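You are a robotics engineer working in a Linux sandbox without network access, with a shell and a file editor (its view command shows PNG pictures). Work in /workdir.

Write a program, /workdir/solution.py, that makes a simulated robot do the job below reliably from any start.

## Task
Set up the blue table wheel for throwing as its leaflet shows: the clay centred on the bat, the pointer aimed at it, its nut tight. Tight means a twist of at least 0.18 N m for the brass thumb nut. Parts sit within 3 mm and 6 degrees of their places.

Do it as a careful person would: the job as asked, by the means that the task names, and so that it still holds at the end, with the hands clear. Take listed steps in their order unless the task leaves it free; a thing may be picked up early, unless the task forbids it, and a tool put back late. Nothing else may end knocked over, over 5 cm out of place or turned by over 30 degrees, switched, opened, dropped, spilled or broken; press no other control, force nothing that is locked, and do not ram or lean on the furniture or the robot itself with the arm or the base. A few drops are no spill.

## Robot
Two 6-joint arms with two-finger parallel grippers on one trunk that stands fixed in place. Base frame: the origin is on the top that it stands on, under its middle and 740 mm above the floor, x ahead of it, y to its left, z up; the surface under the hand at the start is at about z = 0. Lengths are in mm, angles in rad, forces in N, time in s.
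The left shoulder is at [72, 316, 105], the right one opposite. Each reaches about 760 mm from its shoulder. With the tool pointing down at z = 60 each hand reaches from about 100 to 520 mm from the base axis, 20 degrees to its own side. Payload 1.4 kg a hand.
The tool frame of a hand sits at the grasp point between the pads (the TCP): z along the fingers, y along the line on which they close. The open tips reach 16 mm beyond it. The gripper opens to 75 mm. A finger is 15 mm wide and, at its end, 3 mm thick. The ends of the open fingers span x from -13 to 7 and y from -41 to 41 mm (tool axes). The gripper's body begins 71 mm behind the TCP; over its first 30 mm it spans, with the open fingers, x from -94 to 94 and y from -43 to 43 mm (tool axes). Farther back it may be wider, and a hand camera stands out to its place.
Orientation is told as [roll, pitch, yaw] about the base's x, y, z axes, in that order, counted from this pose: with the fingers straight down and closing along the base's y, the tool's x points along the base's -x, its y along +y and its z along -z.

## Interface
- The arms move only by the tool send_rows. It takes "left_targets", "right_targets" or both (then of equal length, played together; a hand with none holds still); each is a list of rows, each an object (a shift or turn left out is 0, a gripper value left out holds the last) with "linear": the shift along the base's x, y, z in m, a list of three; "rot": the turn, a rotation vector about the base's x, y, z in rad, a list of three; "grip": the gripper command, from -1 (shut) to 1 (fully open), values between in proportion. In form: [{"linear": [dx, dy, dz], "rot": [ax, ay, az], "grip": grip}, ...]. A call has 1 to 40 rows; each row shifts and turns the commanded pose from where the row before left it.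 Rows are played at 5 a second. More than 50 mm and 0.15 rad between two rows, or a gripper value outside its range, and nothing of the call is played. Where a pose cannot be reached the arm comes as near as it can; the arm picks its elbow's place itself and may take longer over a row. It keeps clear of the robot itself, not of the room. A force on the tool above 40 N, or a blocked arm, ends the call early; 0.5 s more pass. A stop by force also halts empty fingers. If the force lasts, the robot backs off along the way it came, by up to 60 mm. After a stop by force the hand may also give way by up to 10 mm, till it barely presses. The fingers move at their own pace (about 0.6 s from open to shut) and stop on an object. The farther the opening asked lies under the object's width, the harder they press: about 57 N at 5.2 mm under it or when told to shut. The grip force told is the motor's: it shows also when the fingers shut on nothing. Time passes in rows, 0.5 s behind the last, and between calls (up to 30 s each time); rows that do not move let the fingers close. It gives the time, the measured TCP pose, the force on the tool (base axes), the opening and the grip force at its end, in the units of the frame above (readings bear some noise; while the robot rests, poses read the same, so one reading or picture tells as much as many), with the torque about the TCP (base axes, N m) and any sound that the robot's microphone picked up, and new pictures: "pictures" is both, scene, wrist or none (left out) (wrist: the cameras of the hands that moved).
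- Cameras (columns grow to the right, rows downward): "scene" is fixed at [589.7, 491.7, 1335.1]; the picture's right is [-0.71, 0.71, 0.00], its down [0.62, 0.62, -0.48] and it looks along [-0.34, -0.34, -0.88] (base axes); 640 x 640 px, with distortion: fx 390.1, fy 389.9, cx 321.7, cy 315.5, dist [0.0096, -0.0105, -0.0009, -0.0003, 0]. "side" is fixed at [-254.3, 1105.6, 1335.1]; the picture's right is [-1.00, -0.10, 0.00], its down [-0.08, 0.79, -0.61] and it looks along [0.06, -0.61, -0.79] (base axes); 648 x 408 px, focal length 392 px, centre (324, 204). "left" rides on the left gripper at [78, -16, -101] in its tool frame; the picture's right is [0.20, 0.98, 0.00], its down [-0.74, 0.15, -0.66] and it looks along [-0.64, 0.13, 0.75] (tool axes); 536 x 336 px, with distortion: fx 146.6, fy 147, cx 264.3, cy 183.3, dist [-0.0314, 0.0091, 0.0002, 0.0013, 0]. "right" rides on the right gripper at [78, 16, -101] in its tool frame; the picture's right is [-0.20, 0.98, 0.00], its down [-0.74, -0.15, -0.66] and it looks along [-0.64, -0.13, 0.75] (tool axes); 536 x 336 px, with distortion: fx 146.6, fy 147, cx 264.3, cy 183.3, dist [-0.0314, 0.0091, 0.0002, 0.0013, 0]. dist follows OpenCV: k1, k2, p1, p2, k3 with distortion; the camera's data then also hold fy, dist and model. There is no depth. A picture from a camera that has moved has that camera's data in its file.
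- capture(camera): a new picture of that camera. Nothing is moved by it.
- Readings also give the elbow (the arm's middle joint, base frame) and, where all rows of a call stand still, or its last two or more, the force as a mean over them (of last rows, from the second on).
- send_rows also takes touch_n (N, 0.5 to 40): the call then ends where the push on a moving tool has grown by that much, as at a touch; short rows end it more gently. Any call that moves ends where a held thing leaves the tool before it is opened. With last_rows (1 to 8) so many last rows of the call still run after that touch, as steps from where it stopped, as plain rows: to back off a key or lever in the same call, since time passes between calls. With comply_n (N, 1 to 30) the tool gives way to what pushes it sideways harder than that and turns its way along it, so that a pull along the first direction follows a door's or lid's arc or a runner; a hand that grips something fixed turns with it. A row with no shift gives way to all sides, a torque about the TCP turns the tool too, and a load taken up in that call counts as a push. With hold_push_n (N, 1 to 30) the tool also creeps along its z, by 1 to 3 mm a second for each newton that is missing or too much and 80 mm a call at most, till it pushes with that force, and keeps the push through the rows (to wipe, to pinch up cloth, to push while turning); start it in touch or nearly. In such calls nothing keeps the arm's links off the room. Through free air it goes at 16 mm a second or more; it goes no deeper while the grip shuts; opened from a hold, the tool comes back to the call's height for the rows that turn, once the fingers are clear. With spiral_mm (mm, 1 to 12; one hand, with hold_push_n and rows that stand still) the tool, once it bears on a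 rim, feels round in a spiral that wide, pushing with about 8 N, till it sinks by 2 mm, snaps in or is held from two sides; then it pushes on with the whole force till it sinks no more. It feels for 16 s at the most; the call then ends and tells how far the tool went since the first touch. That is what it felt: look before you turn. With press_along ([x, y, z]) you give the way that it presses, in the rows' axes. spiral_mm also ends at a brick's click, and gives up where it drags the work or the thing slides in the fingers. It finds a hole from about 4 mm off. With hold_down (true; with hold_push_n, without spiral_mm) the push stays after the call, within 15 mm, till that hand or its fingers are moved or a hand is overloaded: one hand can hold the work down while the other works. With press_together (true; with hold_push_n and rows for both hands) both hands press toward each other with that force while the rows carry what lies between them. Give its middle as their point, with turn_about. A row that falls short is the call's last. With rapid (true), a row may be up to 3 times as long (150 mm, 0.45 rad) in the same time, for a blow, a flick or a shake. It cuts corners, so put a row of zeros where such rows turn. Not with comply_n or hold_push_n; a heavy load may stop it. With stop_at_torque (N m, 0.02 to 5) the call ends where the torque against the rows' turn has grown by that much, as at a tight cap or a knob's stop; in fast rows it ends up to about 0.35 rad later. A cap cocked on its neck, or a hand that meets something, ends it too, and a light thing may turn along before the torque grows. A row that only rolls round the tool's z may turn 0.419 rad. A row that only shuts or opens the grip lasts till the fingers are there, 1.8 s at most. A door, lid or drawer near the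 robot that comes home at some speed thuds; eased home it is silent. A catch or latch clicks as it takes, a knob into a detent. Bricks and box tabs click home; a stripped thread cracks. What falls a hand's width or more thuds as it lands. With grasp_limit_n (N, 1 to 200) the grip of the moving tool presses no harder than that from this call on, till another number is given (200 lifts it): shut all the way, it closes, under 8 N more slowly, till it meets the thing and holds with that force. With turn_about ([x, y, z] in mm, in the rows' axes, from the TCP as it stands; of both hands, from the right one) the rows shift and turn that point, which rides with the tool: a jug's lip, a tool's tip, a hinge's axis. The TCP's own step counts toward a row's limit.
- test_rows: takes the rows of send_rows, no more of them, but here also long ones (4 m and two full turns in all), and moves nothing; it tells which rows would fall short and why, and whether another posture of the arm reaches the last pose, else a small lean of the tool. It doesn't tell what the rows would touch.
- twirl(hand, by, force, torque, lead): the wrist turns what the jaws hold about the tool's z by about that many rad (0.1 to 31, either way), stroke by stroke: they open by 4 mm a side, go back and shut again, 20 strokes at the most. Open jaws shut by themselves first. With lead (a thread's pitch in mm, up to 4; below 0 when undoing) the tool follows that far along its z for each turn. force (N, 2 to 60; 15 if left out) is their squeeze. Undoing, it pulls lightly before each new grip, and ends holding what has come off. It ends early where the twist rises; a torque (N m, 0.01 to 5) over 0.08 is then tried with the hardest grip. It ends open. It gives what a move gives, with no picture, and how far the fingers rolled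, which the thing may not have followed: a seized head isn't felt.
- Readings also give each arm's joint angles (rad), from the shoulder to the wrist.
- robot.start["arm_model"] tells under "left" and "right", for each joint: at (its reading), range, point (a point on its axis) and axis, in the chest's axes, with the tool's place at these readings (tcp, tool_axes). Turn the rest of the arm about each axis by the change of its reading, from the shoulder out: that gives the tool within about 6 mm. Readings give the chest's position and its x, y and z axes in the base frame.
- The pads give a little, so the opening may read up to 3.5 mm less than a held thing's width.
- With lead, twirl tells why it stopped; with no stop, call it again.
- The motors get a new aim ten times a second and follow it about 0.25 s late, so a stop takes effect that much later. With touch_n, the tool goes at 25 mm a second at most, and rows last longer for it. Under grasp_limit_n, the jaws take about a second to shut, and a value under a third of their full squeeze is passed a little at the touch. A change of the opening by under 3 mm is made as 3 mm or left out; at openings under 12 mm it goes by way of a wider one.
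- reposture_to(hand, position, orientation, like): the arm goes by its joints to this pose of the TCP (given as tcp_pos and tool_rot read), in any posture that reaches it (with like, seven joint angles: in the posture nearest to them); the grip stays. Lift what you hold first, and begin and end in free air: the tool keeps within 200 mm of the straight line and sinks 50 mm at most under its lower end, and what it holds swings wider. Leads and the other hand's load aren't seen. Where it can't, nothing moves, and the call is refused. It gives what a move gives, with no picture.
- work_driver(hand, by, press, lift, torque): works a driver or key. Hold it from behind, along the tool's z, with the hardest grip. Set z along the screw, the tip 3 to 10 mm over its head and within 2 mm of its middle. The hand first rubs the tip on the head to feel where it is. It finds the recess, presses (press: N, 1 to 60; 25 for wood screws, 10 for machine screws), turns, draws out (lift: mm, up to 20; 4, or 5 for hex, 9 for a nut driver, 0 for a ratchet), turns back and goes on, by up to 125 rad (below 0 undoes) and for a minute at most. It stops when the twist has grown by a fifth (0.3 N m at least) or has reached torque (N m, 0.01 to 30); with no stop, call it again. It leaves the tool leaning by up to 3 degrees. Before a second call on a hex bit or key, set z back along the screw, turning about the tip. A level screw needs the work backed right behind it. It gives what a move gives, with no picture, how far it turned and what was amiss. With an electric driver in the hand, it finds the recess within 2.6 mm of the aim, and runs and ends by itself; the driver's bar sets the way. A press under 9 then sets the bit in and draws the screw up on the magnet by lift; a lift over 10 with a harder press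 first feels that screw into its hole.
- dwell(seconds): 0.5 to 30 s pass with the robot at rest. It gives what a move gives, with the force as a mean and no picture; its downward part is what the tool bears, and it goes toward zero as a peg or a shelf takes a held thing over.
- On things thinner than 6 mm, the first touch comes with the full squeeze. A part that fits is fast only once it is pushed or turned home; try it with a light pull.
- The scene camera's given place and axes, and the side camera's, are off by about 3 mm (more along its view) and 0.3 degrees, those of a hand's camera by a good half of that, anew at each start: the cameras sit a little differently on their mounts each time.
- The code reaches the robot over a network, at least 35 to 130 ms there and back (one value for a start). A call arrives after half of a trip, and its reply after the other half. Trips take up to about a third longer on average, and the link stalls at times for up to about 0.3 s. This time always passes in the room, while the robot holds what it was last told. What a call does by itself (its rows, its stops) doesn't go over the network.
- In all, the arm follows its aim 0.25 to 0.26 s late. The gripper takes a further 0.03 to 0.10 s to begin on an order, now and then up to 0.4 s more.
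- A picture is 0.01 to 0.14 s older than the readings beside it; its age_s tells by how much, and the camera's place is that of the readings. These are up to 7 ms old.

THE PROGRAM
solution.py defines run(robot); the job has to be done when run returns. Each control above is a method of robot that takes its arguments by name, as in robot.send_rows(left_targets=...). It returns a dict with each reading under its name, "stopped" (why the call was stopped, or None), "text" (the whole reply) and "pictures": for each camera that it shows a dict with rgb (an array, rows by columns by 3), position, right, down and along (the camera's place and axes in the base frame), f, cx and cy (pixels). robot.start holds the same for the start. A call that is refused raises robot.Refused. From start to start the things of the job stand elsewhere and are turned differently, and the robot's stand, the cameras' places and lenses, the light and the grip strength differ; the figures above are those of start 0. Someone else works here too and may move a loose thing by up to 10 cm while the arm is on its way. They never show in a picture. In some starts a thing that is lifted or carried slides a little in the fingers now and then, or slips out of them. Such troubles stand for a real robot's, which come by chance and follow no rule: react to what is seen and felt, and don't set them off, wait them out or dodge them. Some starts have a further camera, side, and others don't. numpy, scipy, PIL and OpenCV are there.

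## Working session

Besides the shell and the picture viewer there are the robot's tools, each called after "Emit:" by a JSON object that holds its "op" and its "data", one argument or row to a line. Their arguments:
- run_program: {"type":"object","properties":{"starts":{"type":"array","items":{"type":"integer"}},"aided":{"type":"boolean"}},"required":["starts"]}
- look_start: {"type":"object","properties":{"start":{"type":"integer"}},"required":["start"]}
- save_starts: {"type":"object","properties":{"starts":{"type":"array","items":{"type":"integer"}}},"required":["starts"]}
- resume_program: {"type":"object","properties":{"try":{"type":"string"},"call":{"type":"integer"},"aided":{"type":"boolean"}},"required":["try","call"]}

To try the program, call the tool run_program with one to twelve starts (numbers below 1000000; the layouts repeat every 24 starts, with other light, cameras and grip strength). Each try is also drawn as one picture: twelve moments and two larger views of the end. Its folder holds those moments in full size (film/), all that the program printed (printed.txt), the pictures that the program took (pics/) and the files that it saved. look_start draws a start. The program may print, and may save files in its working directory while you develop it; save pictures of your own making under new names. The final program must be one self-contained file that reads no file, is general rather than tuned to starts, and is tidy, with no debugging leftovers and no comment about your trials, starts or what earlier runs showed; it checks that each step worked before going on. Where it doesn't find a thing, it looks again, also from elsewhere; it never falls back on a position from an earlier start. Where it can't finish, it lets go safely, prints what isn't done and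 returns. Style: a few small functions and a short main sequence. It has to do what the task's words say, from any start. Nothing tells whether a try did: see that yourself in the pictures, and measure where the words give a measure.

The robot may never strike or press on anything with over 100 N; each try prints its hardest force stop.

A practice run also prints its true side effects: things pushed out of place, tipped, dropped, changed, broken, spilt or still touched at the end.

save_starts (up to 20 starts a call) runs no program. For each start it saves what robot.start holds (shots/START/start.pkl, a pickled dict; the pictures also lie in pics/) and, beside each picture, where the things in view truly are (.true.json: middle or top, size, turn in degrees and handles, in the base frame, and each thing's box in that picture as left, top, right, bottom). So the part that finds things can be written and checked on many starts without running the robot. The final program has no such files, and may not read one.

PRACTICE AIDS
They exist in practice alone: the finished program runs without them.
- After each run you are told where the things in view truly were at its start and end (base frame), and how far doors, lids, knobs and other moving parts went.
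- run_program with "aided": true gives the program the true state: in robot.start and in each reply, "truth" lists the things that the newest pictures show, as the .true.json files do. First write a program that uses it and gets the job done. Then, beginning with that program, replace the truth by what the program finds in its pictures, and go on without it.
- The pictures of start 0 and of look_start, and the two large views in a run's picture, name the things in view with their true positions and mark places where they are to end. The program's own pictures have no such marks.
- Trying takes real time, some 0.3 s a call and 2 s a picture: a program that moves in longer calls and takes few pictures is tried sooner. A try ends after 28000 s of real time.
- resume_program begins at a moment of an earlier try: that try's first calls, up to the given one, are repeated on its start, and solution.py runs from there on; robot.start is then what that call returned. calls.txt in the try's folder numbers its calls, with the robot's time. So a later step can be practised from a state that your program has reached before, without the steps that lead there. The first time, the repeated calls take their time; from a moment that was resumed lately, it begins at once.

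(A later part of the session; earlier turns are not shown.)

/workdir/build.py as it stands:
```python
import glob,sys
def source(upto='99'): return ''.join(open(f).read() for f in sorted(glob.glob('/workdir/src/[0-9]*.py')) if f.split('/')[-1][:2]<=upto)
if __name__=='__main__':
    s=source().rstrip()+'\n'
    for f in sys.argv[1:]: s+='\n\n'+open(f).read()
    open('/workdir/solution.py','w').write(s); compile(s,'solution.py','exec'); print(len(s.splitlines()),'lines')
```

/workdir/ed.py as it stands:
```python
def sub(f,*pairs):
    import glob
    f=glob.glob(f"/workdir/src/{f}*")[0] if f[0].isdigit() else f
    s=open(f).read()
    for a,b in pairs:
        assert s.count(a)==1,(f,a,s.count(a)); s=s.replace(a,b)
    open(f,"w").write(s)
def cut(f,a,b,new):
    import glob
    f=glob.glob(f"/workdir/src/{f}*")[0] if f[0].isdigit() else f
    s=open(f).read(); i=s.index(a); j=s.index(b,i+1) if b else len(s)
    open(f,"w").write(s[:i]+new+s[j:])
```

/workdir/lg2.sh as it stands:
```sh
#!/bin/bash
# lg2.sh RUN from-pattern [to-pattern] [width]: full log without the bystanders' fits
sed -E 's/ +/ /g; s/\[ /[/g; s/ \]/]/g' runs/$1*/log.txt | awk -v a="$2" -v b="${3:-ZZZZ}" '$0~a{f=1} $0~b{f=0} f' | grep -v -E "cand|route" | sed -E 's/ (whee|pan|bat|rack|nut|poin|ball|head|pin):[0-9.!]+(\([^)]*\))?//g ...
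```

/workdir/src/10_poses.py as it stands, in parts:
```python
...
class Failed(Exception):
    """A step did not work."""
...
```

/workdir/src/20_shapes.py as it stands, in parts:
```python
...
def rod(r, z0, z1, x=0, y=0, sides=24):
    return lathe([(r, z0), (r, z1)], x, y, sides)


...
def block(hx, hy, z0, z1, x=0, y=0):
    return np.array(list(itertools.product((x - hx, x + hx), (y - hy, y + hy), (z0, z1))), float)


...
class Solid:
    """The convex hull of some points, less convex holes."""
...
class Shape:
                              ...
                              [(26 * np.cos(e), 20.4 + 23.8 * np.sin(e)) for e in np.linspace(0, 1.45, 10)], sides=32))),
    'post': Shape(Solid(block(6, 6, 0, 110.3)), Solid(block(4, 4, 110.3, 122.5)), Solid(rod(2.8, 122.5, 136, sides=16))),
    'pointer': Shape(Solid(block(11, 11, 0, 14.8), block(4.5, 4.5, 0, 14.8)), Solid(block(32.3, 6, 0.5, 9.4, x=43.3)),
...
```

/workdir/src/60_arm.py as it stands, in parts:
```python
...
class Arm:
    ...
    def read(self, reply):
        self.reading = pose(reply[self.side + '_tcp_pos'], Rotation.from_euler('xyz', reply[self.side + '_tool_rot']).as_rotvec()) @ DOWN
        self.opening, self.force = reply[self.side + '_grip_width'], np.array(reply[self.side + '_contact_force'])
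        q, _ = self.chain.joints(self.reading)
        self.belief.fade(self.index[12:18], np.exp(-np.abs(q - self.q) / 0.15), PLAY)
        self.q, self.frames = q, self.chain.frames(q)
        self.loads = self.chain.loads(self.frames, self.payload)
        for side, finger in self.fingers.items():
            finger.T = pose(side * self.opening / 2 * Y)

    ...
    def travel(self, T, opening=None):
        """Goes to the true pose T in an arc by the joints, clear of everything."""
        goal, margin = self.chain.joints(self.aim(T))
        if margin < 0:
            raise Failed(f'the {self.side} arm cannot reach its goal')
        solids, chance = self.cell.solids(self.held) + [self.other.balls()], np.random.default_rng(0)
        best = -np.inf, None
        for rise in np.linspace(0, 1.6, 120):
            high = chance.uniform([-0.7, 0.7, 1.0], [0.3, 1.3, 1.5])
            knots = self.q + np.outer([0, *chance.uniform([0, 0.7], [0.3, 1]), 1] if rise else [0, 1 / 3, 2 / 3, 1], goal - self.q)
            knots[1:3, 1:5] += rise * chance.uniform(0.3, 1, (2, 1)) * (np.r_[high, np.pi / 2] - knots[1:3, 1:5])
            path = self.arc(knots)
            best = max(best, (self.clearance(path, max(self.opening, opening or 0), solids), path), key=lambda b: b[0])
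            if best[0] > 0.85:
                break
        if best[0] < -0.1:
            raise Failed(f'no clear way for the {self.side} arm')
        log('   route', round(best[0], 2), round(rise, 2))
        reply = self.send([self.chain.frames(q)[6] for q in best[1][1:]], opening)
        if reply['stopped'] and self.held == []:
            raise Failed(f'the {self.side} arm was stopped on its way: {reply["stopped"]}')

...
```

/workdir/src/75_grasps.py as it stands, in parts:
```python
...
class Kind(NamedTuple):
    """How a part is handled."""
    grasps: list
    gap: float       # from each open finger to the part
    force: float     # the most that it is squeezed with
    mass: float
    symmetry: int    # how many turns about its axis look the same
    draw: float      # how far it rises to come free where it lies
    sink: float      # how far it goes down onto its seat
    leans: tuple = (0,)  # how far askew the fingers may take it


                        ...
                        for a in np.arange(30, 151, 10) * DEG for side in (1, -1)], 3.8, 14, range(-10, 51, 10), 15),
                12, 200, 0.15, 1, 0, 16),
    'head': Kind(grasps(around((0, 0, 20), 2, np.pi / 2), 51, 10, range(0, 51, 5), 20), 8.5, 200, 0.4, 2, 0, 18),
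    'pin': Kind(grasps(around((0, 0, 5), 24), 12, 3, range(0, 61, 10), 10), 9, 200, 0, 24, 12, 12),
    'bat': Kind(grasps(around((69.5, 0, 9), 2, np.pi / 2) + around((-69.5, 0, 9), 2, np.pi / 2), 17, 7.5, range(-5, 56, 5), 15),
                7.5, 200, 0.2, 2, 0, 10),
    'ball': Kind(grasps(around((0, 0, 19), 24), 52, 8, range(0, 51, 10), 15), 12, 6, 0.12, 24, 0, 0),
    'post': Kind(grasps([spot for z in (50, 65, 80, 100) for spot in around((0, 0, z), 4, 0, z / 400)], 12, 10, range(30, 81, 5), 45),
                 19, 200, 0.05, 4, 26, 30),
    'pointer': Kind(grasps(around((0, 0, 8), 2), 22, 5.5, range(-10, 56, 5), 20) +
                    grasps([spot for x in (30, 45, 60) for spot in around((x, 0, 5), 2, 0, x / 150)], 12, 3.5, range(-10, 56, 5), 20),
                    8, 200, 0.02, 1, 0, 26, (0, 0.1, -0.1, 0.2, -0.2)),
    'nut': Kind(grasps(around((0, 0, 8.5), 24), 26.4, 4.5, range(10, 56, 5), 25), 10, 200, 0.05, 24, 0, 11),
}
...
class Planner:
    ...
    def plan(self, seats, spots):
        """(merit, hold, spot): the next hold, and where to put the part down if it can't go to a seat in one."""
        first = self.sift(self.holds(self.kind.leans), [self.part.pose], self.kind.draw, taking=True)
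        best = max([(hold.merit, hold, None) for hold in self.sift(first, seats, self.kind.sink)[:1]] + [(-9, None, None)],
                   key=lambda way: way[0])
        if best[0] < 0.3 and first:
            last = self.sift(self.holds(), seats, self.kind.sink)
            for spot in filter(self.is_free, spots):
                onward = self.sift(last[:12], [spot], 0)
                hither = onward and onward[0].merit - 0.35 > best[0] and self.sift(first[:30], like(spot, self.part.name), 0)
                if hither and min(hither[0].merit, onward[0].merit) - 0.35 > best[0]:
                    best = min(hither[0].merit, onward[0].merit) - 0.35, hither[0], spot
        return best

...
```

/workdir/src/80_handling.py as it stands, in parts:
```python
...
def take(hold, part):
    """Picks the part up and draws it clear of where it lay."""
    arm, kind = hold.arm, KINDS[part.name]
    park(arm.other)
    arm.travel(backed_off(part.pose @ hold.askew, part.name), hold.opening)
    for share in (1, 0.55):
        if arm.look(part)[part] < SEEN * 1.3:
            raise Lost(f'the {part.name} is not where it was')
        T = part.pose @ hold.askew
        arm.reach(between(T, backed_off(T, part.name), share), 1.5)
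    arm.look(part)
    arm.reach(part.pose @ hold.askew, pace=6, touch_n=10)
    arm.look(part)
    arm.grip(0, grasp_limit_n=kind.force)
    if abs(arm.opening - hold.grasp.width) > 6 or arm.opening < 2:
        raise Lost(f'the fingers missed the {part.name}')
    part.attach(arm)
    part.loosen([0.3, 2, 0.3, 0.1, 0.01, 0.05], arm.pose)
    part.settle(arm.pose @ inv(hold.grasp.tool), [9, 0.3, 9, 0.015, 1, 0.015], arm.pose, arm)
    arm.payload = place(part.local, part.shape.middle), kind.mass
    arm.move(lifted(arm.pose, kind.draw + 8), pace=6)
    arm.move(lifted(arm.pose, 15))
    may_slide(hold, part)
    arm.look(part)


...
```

View /workdir/start0/pics/000_scene.png

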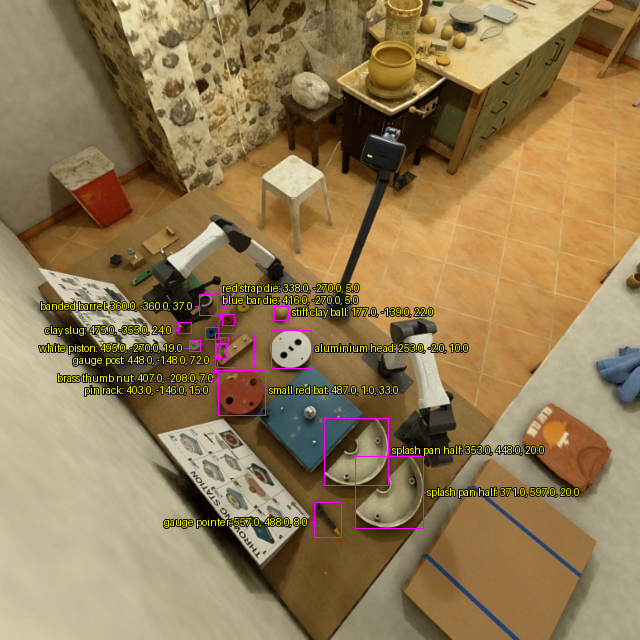

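```bash
cd /workdir && ls v | head -80; ls runs; ls runs/019*/ runs/019*/film; sed -n 1,60p runs/019*/calls.txt | cut -c1-200 | head -20
```

```text
a.png
a.txt
b.png
b.txt
c.png
col24.pkl
col30.pkl
d24.png
d25.png
d26.png
d27.png
d28.png
d29.png
d30.png
d31.png
d32.png
d33.png
d34.png
d39.png
l.png
l1.png
l24.png
l30.png
m0.png
m1.png
m2.png
z.png
003_start4
004_start15
005_start1
006_start1
007_start1
008_start24
008_start25
008_start26
008_start27
008_start28
008_start29
008_start30
008_start31
008_start32
008_start33
008_start34
008_start39
009_start1
010_start1
011_start1
012_start1
013_start1
014_start1
014_start2
015_start1
015_start2
016_start1
016_start2
017_start1
018_start1
019_start1
019_start2
020_start2
020_start3
021_start2
022_start2
023_start2
runs/019_start1/:
calls.txt
film
film.png
log.txt
ov
pics
printed.txt
rec.pkl
solution.py

runs/019_start1/film:
00_0s.png
01_18s.png
02_49s.png
03_66s.png
04_82s.png
05_104s.png
06_133s.png
07_164s.png
08_196s.png
09_246s.png
10_316s.png
11_369s.png

runs/019_start2/:
calls.txt
film
film.png
log.txt
ov
pics
printed.txt
rec.pkl
solution.py

runs/019_start2/film:
00_0s.png
01_18s.png
02_49s.png
03_64s.png
04_88s.png
05_118s.png
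06_149s.png
07_187s.png
08_233s.png
09_278s.png
10_344s.png
11_395s.png
1 1.2 s send_rows
2 2.4 s send_rows
3 5.0 s send_rows
4 5.8 s send_rows
5 8.5 s send_rows
6 9.4 s send_rows
7 12.4 s send_rows
8 13.2 s send_rows
9 17.6 s send_rows
10 20.8 s send_rows
11 21.6 s send_rows
12 24.2 s send_rows
13 25.0 s send_rows
14 36.7 s send_rows
15 43.3 s send_rows
16 44.1 s send_rows
17 45.0 s send_rows
18 45.8 s send_rows
19 46.6 s send_rows
20 47.3 s send_rows
```

```bash
cd /workdir && cat runs/021*/printed.txt | cut -c1-220; cat runs/023*/printed.txt | cut -c1-600; cat runs/022*/printed.txt | cut -c1-300 | head -40
```

```text
left 50.0 14.999999999999998 -85.0
0 z 131.6 fit 0.75 0.87 turn -100 M 0.0 [0.13, 0.0, 0.03] F [ 3.5 -0.3  4.4] w 25.8  []
1 z 131.1 fit 0.68 0.84 turn -99 M -0.04 [-0.06, -0.03, 0.04] F [ 1.5 -0.7  0.5] w 25.5  []
2 z 130.9 fit 0.69 0.75 turn -100 M -0.01 [-0.05, -0.04, 0.04] F [-3.4  0.6 -1. ] w 23.9  []
3 z 130.4 fit 0.68 0.82 turn -99 M -0.03 [0.0, 0.05, 0.05] F [-2.6  0.4 -0.8] w 23.9  []
4 z 130.3 fit 0.68 0.78 turn -99 M -0.02 [0.05, -0.03, 0.02] F [-3.   1.4 -0.1] w 25.1  []
5 z 129.9 fit 0.68 0.81 turn -99 M 0.02 [0.0, -0.06, 0.06] F [-3.5  1.   0. ] w 25.8  []
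6 z 129.7 fit 0.77 0.80 turn -99 M -0.03 [-0.03, -0.06, 0.07] F [-4.   0.1  0. ] w 25.8  []
7 z 129.2 fit 0.70 0.81 turn -99 M -0.02 [0.06, 0.07, 0.04] F [-3.1  1.2 -1. ] w 23.9  []
8 z 129.0 fit 0.64 0.76 turn -100 M -0.04 [-0.02, 0.04, 0.06] F [-4.   0.8 -0.4] w 23.9  []
9 z 128.9 fit 0.72 0.81 turn -100 M 0.04 [0.1, -0.08, 0.08] F [-3.   1.1 -1.6] w 24.3  []
10 z 128.6 fit 0.75 0.83 turn -100 M 0.02 [0.04, -0.07, 0.04] F [-3.8  0.4 -0.4] w 23.9  []
11 z 128.3 fit 0.67 0.81 turn -100 M -0.02 [-0.07, 0.01, 0.06] F [-2.9  0.8  0.8] w 23.9  []
12 z 128.0 fit 0.71 0.79 turn -99 M 0.0 [0.03, -0.05, 0.06] F [-3.  -0.4 -0.1] w 25.1  []
13 z 128.0 fit 0.75 0.82 turn -99 M -0.02 [0.0, -0.05, 0.06] F [-3.1  1.   0. ] w 25.8  []
14 z 127.5 fit 0.73 0.81 turn -99 M -0.01 [-0.08, 0.0, 0.03] F [-3.3  0.7 -0.4] w 25.8  []
15 z 127.2 fit 0.76 0.75 turn -100 M -0.02 [-0.01, 0.02, 0.12] F [-3.5  1.   1. ] w 23.9  []
16 z 127.1 fit 0.72 0.83 turn -99 M -0.02 [-0.01, 0.07, 0.03] F [0.1 0.1 0.7] w 23.9  []
17 z 126.7 fit 0.72 0.79 turn -99 M 0.01 [0.08, -0.03, 0.06] F [-3.8  1.5  0. ] w 23.9  []
18 z 126.4 fit 0.76 0.83 turn -99 M -0.03 [0.04, 0.04, 0.07] F [-3.4  1.8 -0.1] w 23.9  []
19 z 125.7 fit 0.74 0.78 turn -100 M 0.02 [-0.01, 0.0, 0.03] F [-3.4  0.9 -0.6] w 23.9  []
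20 z 125.7 fit 0.76 0.75 turn -99 M 0.0 [0.01, 0.03, 0.1] F [-2.9  0.8  0.3] w 25.5  []
21 z 125.2 fit 0.75 0.74 turn -99 M -0.05 [-0.02, 0.01, 0.04] F [-4.8  0.9 -0.1] w 25.8  []
22 z 124.8 fit 0.76 0.80 turn -48 M -0.01 [0.03, -0.03, -0.04] F [-1.5  1.5  0.2] w 25.5 stopped in row 10 (left hand): the torque grew by the amount asked; the commanded pose is  []
23 z 124.8 fit 0.79 0.86 turn -5 M 0.0 [-0.07, -0.05, -0.02] F [-2.4  2.3  0.5] w 25.5 stopped in row 3 (left hand): the torque grew by the amount asked; the commanded pose is n []
8.5 4.5 0.20/25.8/7 0.19/25.8/2 0.27/25.8/-2 0.21/25.8/-3 0.19/25.8/-3 0.09/25.5/-3 0.00/23.9/-2 0.09/23.9/-2 0.21/23.9/-4 0.16/23.9/-9
8.5 4.5 0.01/23.9/-9 0.26/23.9/-9 0.31/23.9/-14 0.37/23.9/-18 0.46/24.3/-22 0.40/24.3/-26 0.43/25.1/-27 0.37/25.5/-28 0.30/25.8/-29 0.27/25.8/-29 0.24/25.8/-29 0.11/25.5/-29 0.01/23.9/-29 0.06/23.9/-29 0.27/23.9/-29 0.38/24.3/-30 0.46/24.7/-31 0.35/25.1/-32 0.31/25.5/-33 0.24/25.8/-33
7 5 0.24/25.8/-33 0.30/25.8/-33 0.21/25.8/-33 0.09/25.5/-33 0.01/23.9/-32 0.12/23.9/-33 0.39/23.9/-34 0.45/24.7/-35 0.43/25.1/-36 0.42/25.5/-37 0.33/25.8/-37 0.28/25.8/-37 0.23/25.8/-37 0.11/25.5/-37 0.02/23.9/-37 0.13/23.9/-37 0.31/24.3/-38 0.43/24.7/-39 0.38/25.1/-39 0.57/25.5/-40
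9 7 0.33/25.1/-40 0.37/25.5/-41 0.27/25.8/-41 0.28/25.8/-41 0.18/25.5/-41 0.07/25.1/-41 0.02/23.9/-41 0.16/23.9/-41 0.46/23.9/-41 0.51/24.7/-42 0.42/25.1/-43 0.39/25.5/-43 0.37/25.8/-44 0.24/25.8/-44 0.17/25.5/-44 0.03/25.1/-44 0.01/24.3/-44 0.24/23.9/-44 0.41/24.3/-45 0.38/25.1/-45
{'name': 'brass thumb nut', 'centre': [481.0, 29.0, 198.0], 'size': [27.0, 27.0, 14.0], 'yaw': 10.0, 'tilt': 0, 'foot_top_z': [191.0, 205.0]}
25 24.5 [0.03, -0.02, 0.02] [ 0.9 -2.   0.4] 25.8 [-50.0, -14.0] []
28 27.6 [0.04, 0.02, 0.04] [ 0.7 -2.   1.1] 25.8 [-50.0, -17.0] []
31 30.7 [0.07, 0.01, 0.1] [ 1.1 -2.3  1.6] 25.8 [-50.0, -20.0] []
34 33.5 [0.06, -0.01, 0.07] [ 1.9 -1.3  1.8] 25.8 [-50.0, -23.0] []
37 36.4 [0.07, 0.01, 0.06] [ 1.  -1.4  1.5] 25.8 [-50.0, -26.0] []
40 39.3 [0.03, -0.01, 0.11] [-0.5  0.2  1.1] 25.8 [-50.0, -29.0] []
43 42.5 [0.13, -0.06, 0.11] [ 0.6 -2.3  1.1] 25.8 [-50.0, -32.0] []
46 45.3 [0.0, -0.09, 0.07] [-2.7  0.2  0.2] 25.8 [-50.0, -35.0] []
49 48.2 [0.07, -0.06, 0.13] [-2.5 -1.   0.4] 25.8 [-50.0, -38.0] []
52 51.2 [0.12, -0.09, 0.15] [-3.3 -0.6  0.1] 25.8 [-50.0, -41.0] []
55 54.2 [0.12, -0.04, 0.17] [ 1.  -2.2  0.1] 25.8 [-50.0, -44.0] []
58 57.1 [0.16, -0.18, 0.22] [-0.6 -0.5 -0.3] 25.8 [-50.0, -46.0] []
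61 59.9 [0.1, -0.07, 0.22] [-2.4  0.4  0.6] 25.8 [-50.0, -49.0] []
64 62.6 [0.13, 0.0, 0.22] [-1.6 -1.   0.7] 25.8 [-51.0, -51.0] []
67 65.6 [0.04, 0.03, 0.24] [-3.2 -0.3  0. ] 25.8 [-51.0, -53.0] []
70 68.5 [0.03, 0.04, 0.26] [ 0.  -0.2  0.1] 25.8 [-51.0, -54.0] []
73 71.5 [0.06, 0.03, 0.24] [-1.3 -1.   0.9] 25.8 [-51.0, -54.0] []
76 74.8 [-0.03, -0.01, 0.16] [-2.4 -0.2 -0.9] 25.8 [-51.0, -54.0] []
79 78.1 [0.08, -0.1, 0.09] [-3.3  0.3  1.5] 25.5 [-51.0, -54.0] []
82 81.2 [0.05, -0.06, 0.09] [-1.4 -0.7 -0.4] 25.5 [-50.0, -54.0] []
85 84.3 [0.0, 0.03, 0.0] [-2.1  0.  -0.3] 24.3 [-44.0, -48.0] []
88 87.1 [-0.02, 0.01, 0.02] [-2.3  0.2 -0.1] 23.9 [-47.0, -51.0] []
91 90.3 [0.07, -0.06, 0.09] [ 0.2 -1.8  1.4] 23.9 [-49.0, -53.0] []
94 92.8 [0.05, -0.06, 0.19] [-4.6 -0.8  0. ] 23.9 [-50.0, -54.0] []
97 95.5 [0.12, 0.01, 0.19] [-3.5 -0.6 -0.8] 23.9 [-50.0, -56.0] []
```

```bash
cd /workdir && cat t6.py | head -40; python - <<'E'
from ed import *
sub('20',("'post': Shape(Solid(block(6, 6, 0, 110.3)), Solid(block(4, 4, 110.3, 122.5)), Solid(rod(2.8, 122.5, 136, sides=16))),",
"'post': Shape(Solid(np.vstack([block(4.5, 4.5, 0, 0), block(6, 6, 1.7, 110.3)])),\n                  Solid(block(4, 4, 110.3, 122.5)), Solid(rod(2.8, 122.5, 136, sides=16))),"))
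sub('60',("        if margin < 0:\n            raise Failed(f'the {self.side} arm cannot reach its goal')","        if margin < -0.1:\n            raise Failed(f'the {self.side} arm cannot reach its goal')"),
("        self.opening, self.force = reply[self.side + '_grip_width'], np.array(reply[self.side + '_contact_force'])\n",
 "        self.opening, self.force = reply[self.side + '_grip_width'], np.array(reply[self.side + '_contact_force'])\n        self.twist = reply[self.side + '_wrist_torque'][2]\n"))
sub('75',("    draw: float      # how far it rises to come free where it lies\n    sink: float      # how far it goes down onto its seat\n","    sink: float      # how far it goes down onto its seat\n"),
("12, 200, 0.15, 1, 0, 16)","12, 200, 0.15, 1, 16)"),("8.5, 200, 0.4, 2, 0, 18)","8.5, 200, 0.4, 2, 18)"),("9, 200, 0, 24, 12, 12)","9, 200, 0, 24, 12)"),
("7.5, 200, 0.2, 2, 0, 10)","7.5, 200, 0.2, 2, 10)"),("12, 6, 0.12, 24, 0, 0)","12, 6, 0.12, 24, 0)"),("19, 200, 0.05, 4, 26, 30)","19, 200, 0.05, 4, 30)"),
("8, 200, 0.02, 1, 0, 26, (","8, 200, 0.02, 1, 26, ("),("10, 200, 0.05, 24, 0, 11)","10, 200, 0.05, 24, 5)"),
("[self.part.pose], self.kind.draw, taking=True)","[self.part.pose], self.kind.sink, taking=True)"))
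sub('80',("kind.draw + 8","kind.sink + 6"))
E
```

```text
import build,sys; exec(build.source('80')); exec(open('devlib.py').read())
def log(*a): pass
c,arm,view,wanted=restore('020_start2',108); nut=c.named('nut')[0]; wheel=c.named('wheel')[0]
c.belief.mean[:]=0
for n in ('head','bat','rack','rest'): c.things.remove(c.named(n)[0])
for b in c.named('pan')+c.named('pin'): c.things.remove(b)
ball=c.named('ball')[0]; ball.parent=wheel; ball.T=pose(123.3*Z)
H=np.arange(150,-151,-10)
for wy in (130,230,430):
    wheel.T=pose((380,wy,0)); solids=c.solids([nut]); print(wy)
    for arm in c.arms:
        for tilt in range(25,71,5):
            e=[min(arm.ease(pinch((482,wy-102,z+8.5),h*DEG,tilt*DEG,4.5),40,solids) for z in (191.4,198)) for h in H]
            s=''.join('#' if x>.7 else '+' if x>.2 else '.' if x>0 else ' ' for x in e)
            if s.strip(): print(arm.side[0],tilt,s,s.count('#')+s.count('+'),H[np.array(e)>.2][[0,-1]] if max(e)>.2 else '')
```

```bash
cd /workdir && ./lg2.sh 019_start2 "PLAN pin" "PLAN bat" 170 | head -90
```

```text
(no output)
```

```bash
cd /workdir && ./lg2.sh 016_start2 "PLAN pin" "PLAN bat" 170 | head -70; ls -la t*.py; grep -l "plan(" *.py
```

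```text
PLAN pin right 0.67 False
125 t184.1 l n29 at [319.3 418.8 263.7] want [-65.5 291.4 105.9] lag [0.7 -1.3 -0.] F [-0.7 -0.3 -0.2] M [0.0, 0.02, 0.02] w 68.0 0.0 
126 t187.1 r n12 at [346.2 -265.7 79.9] want [24.8 159.7 -176.1] lag [-2. 0.5 0.2] F [0.2 -0.2 1.1] M [0.03, 0.05, 0.04] w 30.4 0.2 
 look127 r [3.8 -1.4 3. 0. -0. -0.2] PIN:0.72 post:0.95([0. -0.2 -0.]1.5)
128 t189.0 r n1 at [348.7 -266.5 79.2] want [-1.9 0.9 -3.2] lag [0.5 -0.4 -0.3] F [1.8 0. 0.7] M [0.02, 0.03, 0.03] w 30.4 0.0 
 look129 r [-0.1 -0.3 -0.3 -0. 0. -0.1] PIN:0.84 post:0.95
130 t190.8 r n1 at [348. -265.8 66.2] want [-0.7 0.7 -13.9] lag [0. 0.3 1.1] F [0.4 0.6 1.5] M [-0.01, 0.02, 0.01] w 30.4 0.1 
131 t191.7 r n1 at [347.9 -266.3 63.9] want [-0. -0.4 -1.1] lag [-0.1 -0. -1.3] F [0.6 -0.1 1.1] M [0.02, 0.07, 0.01] w 30.4 0.1 
132 t192.5 r n1 at [348. -267. 63.6] want [0.1 -0. 1.3] lag [0. -0.8 -1.5] F [-0.7 1. 0.2] M [0.01, 0.03, 0.0] w 30.4 0.0 
133 t193.3 r n1 at [349.3 -266.6 66.1] want [-0. 0.7 1.5] lag [1.3 -0.3 1.] F [-0.1 0.2 -1.5] M [-0.02, -0.03, 0.01] w 30.4 0.1 
 look134 r [-0.3 1.1 -0.3 0.1 0. 0.3] PIN:0.82 post:0.94
135 t195.8 r n4 {'touch_n': 10} at [347.1 -265.7 47.5] want [-1.6 -0.9 -19.6] lag [-0.8 0.7 0.1] F [0. 0.8 0.8] M [0.0, 0.03, -0.01] w 30.4 0.1 
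136 t196.6 r n1 {'touch_n': 10} at [347.6 -265.9 47.1] want [0.7 -0.7 -0.1] lag [-0.2 0.6 -0.3] F [-0.2 -1.8 1.3] M [-0.02, 0.01, 0.0] w 30.4 0.1 
137 t197.4 r n1 {'touch_n': 10} at [348. -266.9 47.9] want [0.2 -0.6 0.3] lag [0.2 -0.5 0.5] F [-0.2 0. -1.3] M [0.01, 0.0, 0.0] w 30.4 0.0 
138 t198.2 r n1 {'touch_n': 10} at [348. -265.7 46.8] want [-0.2 0.5 -0.5] lag [0.2 0.7 -0.6] F [-1. -0.2 0.1] M [0.01, -0.01, -0.01] w 30.4 0.0 
 look139 r [-0.3 0. 0.1 -0. 0.1 -0.] PIN:0.92 post:0.94
140 t200.3 r n1 {'grasp_limit_n': 200} at [347.9 -265.8 47.4] want [0. 0. 0.] lag [0.2 0. 0.5] F [-0.6 0.7 0.2] M [-0.03, -0.01, 0.02] w 10.3 53.0 
141 t201.7 r n4 at [348.7 -266.6 66.] want [0.1 -0.1 20.2] lag [0.8 -0.9 -1.4] F [0.5 1.5 -2.] M [-0.01, 0.0, 0.03] w 10.3 53.3 
142 t202.5 r n1 at [348.2 -266.8 81.3] want [0.1 -0.1 15.1] lag [-0.6 -0.1 0.3] F [-0.4 0.3 -1.3] M [0.0, -0.05, 0.02] w 10.3 52.8 
 look143 r [0.6 -0.1 0.1 -0. -0.1 -0.] PIN*:0.82 post:0.76
144 t208.8 r n23 at [374.7 174.4 164.5] want [11.8 444.9 78.5] lag [0.6 -0.5 1.5] F [-1.6 -3.9 -2.2] M [-0.01, -0.02, 0.03] w 10.3 53.6 
 look145 r [1.3 0.1 -3.4 -0.6 0.4 0.2] PIN*:0.93([-0.5 0. 0.7]0.4) HEAD:0.89
146 t210.6 r n1 at [373. 173.4 159.2] want [-2.7 -0.5 1.6] lag [-0.4 -0.6 -3.7] F [1.5 2.6 1.] M [0.02, 0.03, 0.03] w 10.3 52.7 
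147 t211.4 r n1 at [373.5 173.3 163.5] want [0.4 0.6 3.7] lag [0.2 -0.7 0.6] F [1.8 3.9 0.5] M [-0.03, 0.0, 0.02] w 10.3 52.7 
148 t212.2 r n1 at [372.4 174.5 162.9] want [-0.2 0.7 -0.6] lag [-1. 0.5 0.] F [-0.3 -1.2 0.2] M [-0.01, 0.02, -0.01] w 10.3 52.7 
149 t213.1 r n1 at [373.3 175. 164.3] want [1. -0.5 -0.] lag [-0.1 0.9 1.5] F [-0.9 -1.5 -0.8] M [-0.01, 0.01, 0.02] w 10.3 52.9 
 look150 r [-0.2 -0.2 -0.4 -0.1 0.1 0.1] PIN*:0.93 HEAD:0.87
151 t214.9 r n1 at [373.2 172.6 150.7] want [-0.1 -0.5 -10.9] lag [0.1 -1.4 -2.4] F [1.7 3.4 0.7] M [-0.06, 0.05, -0.01] w 10.3 53.0 
152 t215.7 r n1 at [374. 175.8 157.4] want [-0.1 1.3 2.3] lag [0.9 1.7 4.6] F [-2.4 -3.1 -0.9] M [0.03, -0.02, 0.02] w 10.3 53.0 
153 t216.5 r n1 at [372.3 174.4 151.2] want [-0.9 -1.7 -4.6] lag [-0.9 0.4 -1.9] F [2. 3.2 -0.1] M [-0.02, 0.02, -0.01] w 10.3 52.8 
154 t217.4 r n1 at [372.3 174. 151.3] want [0.9 -0.4 1.9] lag [-0.9 0.1 -1.8] F [1.7 3.1 1.6] M [-0.01, -0.01, 0.03] w 10.3 52.8 
 look155 r [-0.7 0.8 -0.8 -0. 0. 0.2] PIN*:0.91 HEAD:0.86
156 t219.3 r n1 at [373. 173.6 148.4] want [1.4 -0.6 -1.6] lag [0.1 -0.3 0.4] F [-1.6 -2.2 -0.8] M [-0.02, 0.01, 0.0] w 10.3 53.3 
157 t220.1 r n1 at [372.9 173.8 148.1] want [-0.1 0.3 -0.4] lag [-0. -0.1 0.1] F [0.6 1.8 0.5] M [0.0, -0.02, 0.01] w 10.3 53.5 
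 look158 r [-0.9 0.6 -0. -0. -0. 0.1] PIN*:0.95
159 t223.7 r n10 {'touch_n': 5} at [374.8 174.6 131.7] want [0.6 -0.3 -19.] lag [2. 0.9 2.7] F [0.7 1.9 1.4] M [0.0, 0.02, -0.03] w 10.3 53.0 
 left -1.2584001874495243
 look160 r [-0.4 0.2 0. 0. 0.1 0.] PIN*:0.99
 SEAT [1.91 1.16 -1.28 0.31 -0.47 -0.05]
161 t225.7 r n1 at [374.4 174.9 131.6] want [0. 0. 0.] lag [-0.1 0.1 -0.1] F [0.6 3. 1.9] M [0.02, 0.02, 0.0] w 30.4 0.1 
162 t227.2 r n4 at [374.8 174.9 165.3] want [0.3 -0.8 31.8] lag [0.4 -0. 1.7] F [-1.6 -2.8 -0.7] M [0.01, -0.02, 0.03] w 30.4 0.1 
 look163 r [0.2 -0.2 0.5 0. -0. -0.] PIN:0.48
 FREE [2.14 1.03 -0.99 0.35 -0.57 -0.07]
PLAN pin right 0.83 False
164 t234.6 r n26 at [394.5 -263.2 79.1] want [37. -439.1 -90.3] lag [-2. -0.6 -2.1] F [0.1 0.6 1.6] M [0.0, 0.06, -0.01] w 30.4 0.1 
 look165 r [1. -0.7 -0.2 -0.1 -0. -0.3] PIN:0.86 post:0.93
166 t236.4 r n1 at [396.7 -262.1 80.3] want [1. 2.6 2.3] lag [0.1 -1. -0.9] F [-2.5 0.1 -0.4] M [0.0, -0.03, 0.03] w 30.4 0.1 
167 t237.2 r n1 at [396.9 -260.6 81.4] want [-0.1 1. 0.9] lag [0.3 0.5 0.3] F [1. 0.3 -0.2] M [-0.03, 0.03, 0.0] w 30.4 0.0 
 look168 r [0.2 -0.7 -0.1 -0. 0. -0.1] PIN:0.65 post:0.91
169 t239.1 r n1 at [397.4 -260.6 67.9] want [-0.6 0.3 -14.6] lag [0.9 0.5 1.2] F [-0.8 0.4 1.2] M [-0.01, 0.05, 0.01] w 30.4 0.0 
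170 t239.9 r n1 at [395.6 -260.8 65.8] want [-0.8 -0.5 -1.2] lag [-1. 0.3 -0.9] F [0.4 -0.6 0.8] M [-0.05, 0.0, 0.0] w 30.4 0.1 
171 t240.7 r n1 at [396.9 -261.3 66.5] want [1.1 -0.3 0.9] lag [0.2 -0.2 -0.2] F [-0.2 0.3 -0.7] M [-0.02, 0.01, 0.0] w 30.4 0.0 
 look172 r [-0.2 -0. 0.1 0. 0. 0.] PIN:0.85 post:0.94
173 t243.0 r n3 {'touch_n': 10} at [398.2 -261.2 51.] want [-0. 0.2 -17.6] lag [1.5 -0. 2.] F [0.4 0.4 0.2] M [-0.04, 0.04, -0.01] w 30.4 0.1 
174 t243.8 r n1 {'touch_n': 10} at [396.4 -260.5 48.9] want [-1.5 -0. -2.] lag [-0.3 0.7 -0.2] F [0.5 -0.6 0.8] M [0.0, 0.05, 0.0] w 30.4 0.1 
175 t244.7 r n1 {'touch_n': 10} at [396.5 -261.1 48.3] want [0.3 -0.7 0.2] lag [-0.2 0.1 -0.8] F [0.3 0.3 0.2] M [0.01, 0.01, 0.01] w 30.4 0.1 
176 t245.5 r n1 {'touch_n': 10} at [397.4 -261.1 49.2] want [0.2 -0.1 0.8] lag [0.7 0.1 0.1] F [-1.5 0.8 -0.7] M [-0.02, 0.01, 0.02] w 30.4 0.0 
 look177 r [0. -0.1 -0.3 0. 0. -0.1] PIN:0.69 post:0.99
178 t247.9 r n1 {'grasp_limit_n': 200} at [397.4 -261.3 49.] want [0. 0. 0.] lag [0.1 -0.3 0.] F [-0.7 0.1 -0.2] M [-0.02, 0.02, -0.04] w 10.3 52.9 
179 t249.4 r n4 at [397. -261.2 66.8] want [0.1 -0. 20.1] lag [-0.4 0.1 -2.2] F [0.3 1.3 -1.5] M [-0.01, -0.05, 0.04] w 10.3 53.6 
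180 t250.2 r n1 at [397.2 -260.8 82.1] want [0.1 -0. 15.1] lag [0.2 0.3 0.2] F [0.5 -0.2 -1.4] M [0.03, -0.01, 0.07] w 10.3 52.8 
 look181 r [0. -0.2 -0. -0.1 0. 0.] PIN*:0.61 post:0.84
182 t255.1 r n16 at [372.8 61.4 166.5] want [-35.8 325.3 83.1] lag [-1.2 -0.8 2.1] F [-1.1 -2.6 -1.7] M [0.01, 0.01, 0.02] w 10.3 52.7 
 look183 r [-0. -0.4 0.2 -0.1 0.2 -0.] PIN*:0.76!7([-6.2 -0.5 -7.7]1.4) HEAD:0.81 post:0.86
184 t257.1 r n1 at [373.1 59.5 150.9] want [0.5 -0.6 -13.1] lag [-0.2 -1.4 -3.2] F [2.5 2.9 1.3] M [-0.02, 0.03, 0.0] w 10.3 53.6 
185 t257.9 r n1 at [372.6 60.9 153.3] want [0.2 1.5 3.4] lag [-0.7 -0.1 -0.8] F [0.4 0.9 -1.8] M [0.01, 0.02, 0.0] w 10.3 53.8 
186 t258.7 r n1 at [373.4 61.5 154.9] want [0.7 0.1 0.8] lag [0.1 0.5 0.9] F [-0.5 -0.2 -0.8] M [-0.03, -0.01, 0.03] w 10.3 53.1 
187 t259.5 r n1 at [374.2 62.3 156.6] want [-0.1 -0.5 -0.9] lag [1. 1.2 2.7] F [-1.5 -1.6 -1.1] M [0.0, -0.04, 0.02] w 10.3 52.7 
 look188 r [-1.3 1.4 0.3 0. -0. 0.2] PIN*:0.74([0.3 -0.1 -0.6]1.1) HEAD:0.82 post:0.87
189 t261.5 r n1 at [372.8 61.2 143.6] want [0.7 -2.2 -13.2] lag [-0.8 0. 0.1] F [1.1 1.9 2.8] M [-0.01, 0.05, 0.0] w 10.3 53.1 
-rw-r--r-- 1 agent agent 1054 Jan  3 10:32 t1.py
-rw-r--r-- 1 agent agent 2027 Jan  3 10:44 t2.py
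-rw-r--r-- 1 agent agent 2327 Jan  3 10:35 t3.py
-rw-r--r-- 1 agent agent 1287 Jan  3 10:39 t4.py
-rw-r--r-- 1 agent agent  806 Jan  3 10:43 t5.py
-rw-r--r-- 1 agent agent  905 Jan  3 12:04 t6.py
-rw-r--r-- 1 agent agent  549 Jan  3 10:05 tbl.py
s1.py
solution.py
survey.py
t2.py
x4.py
```

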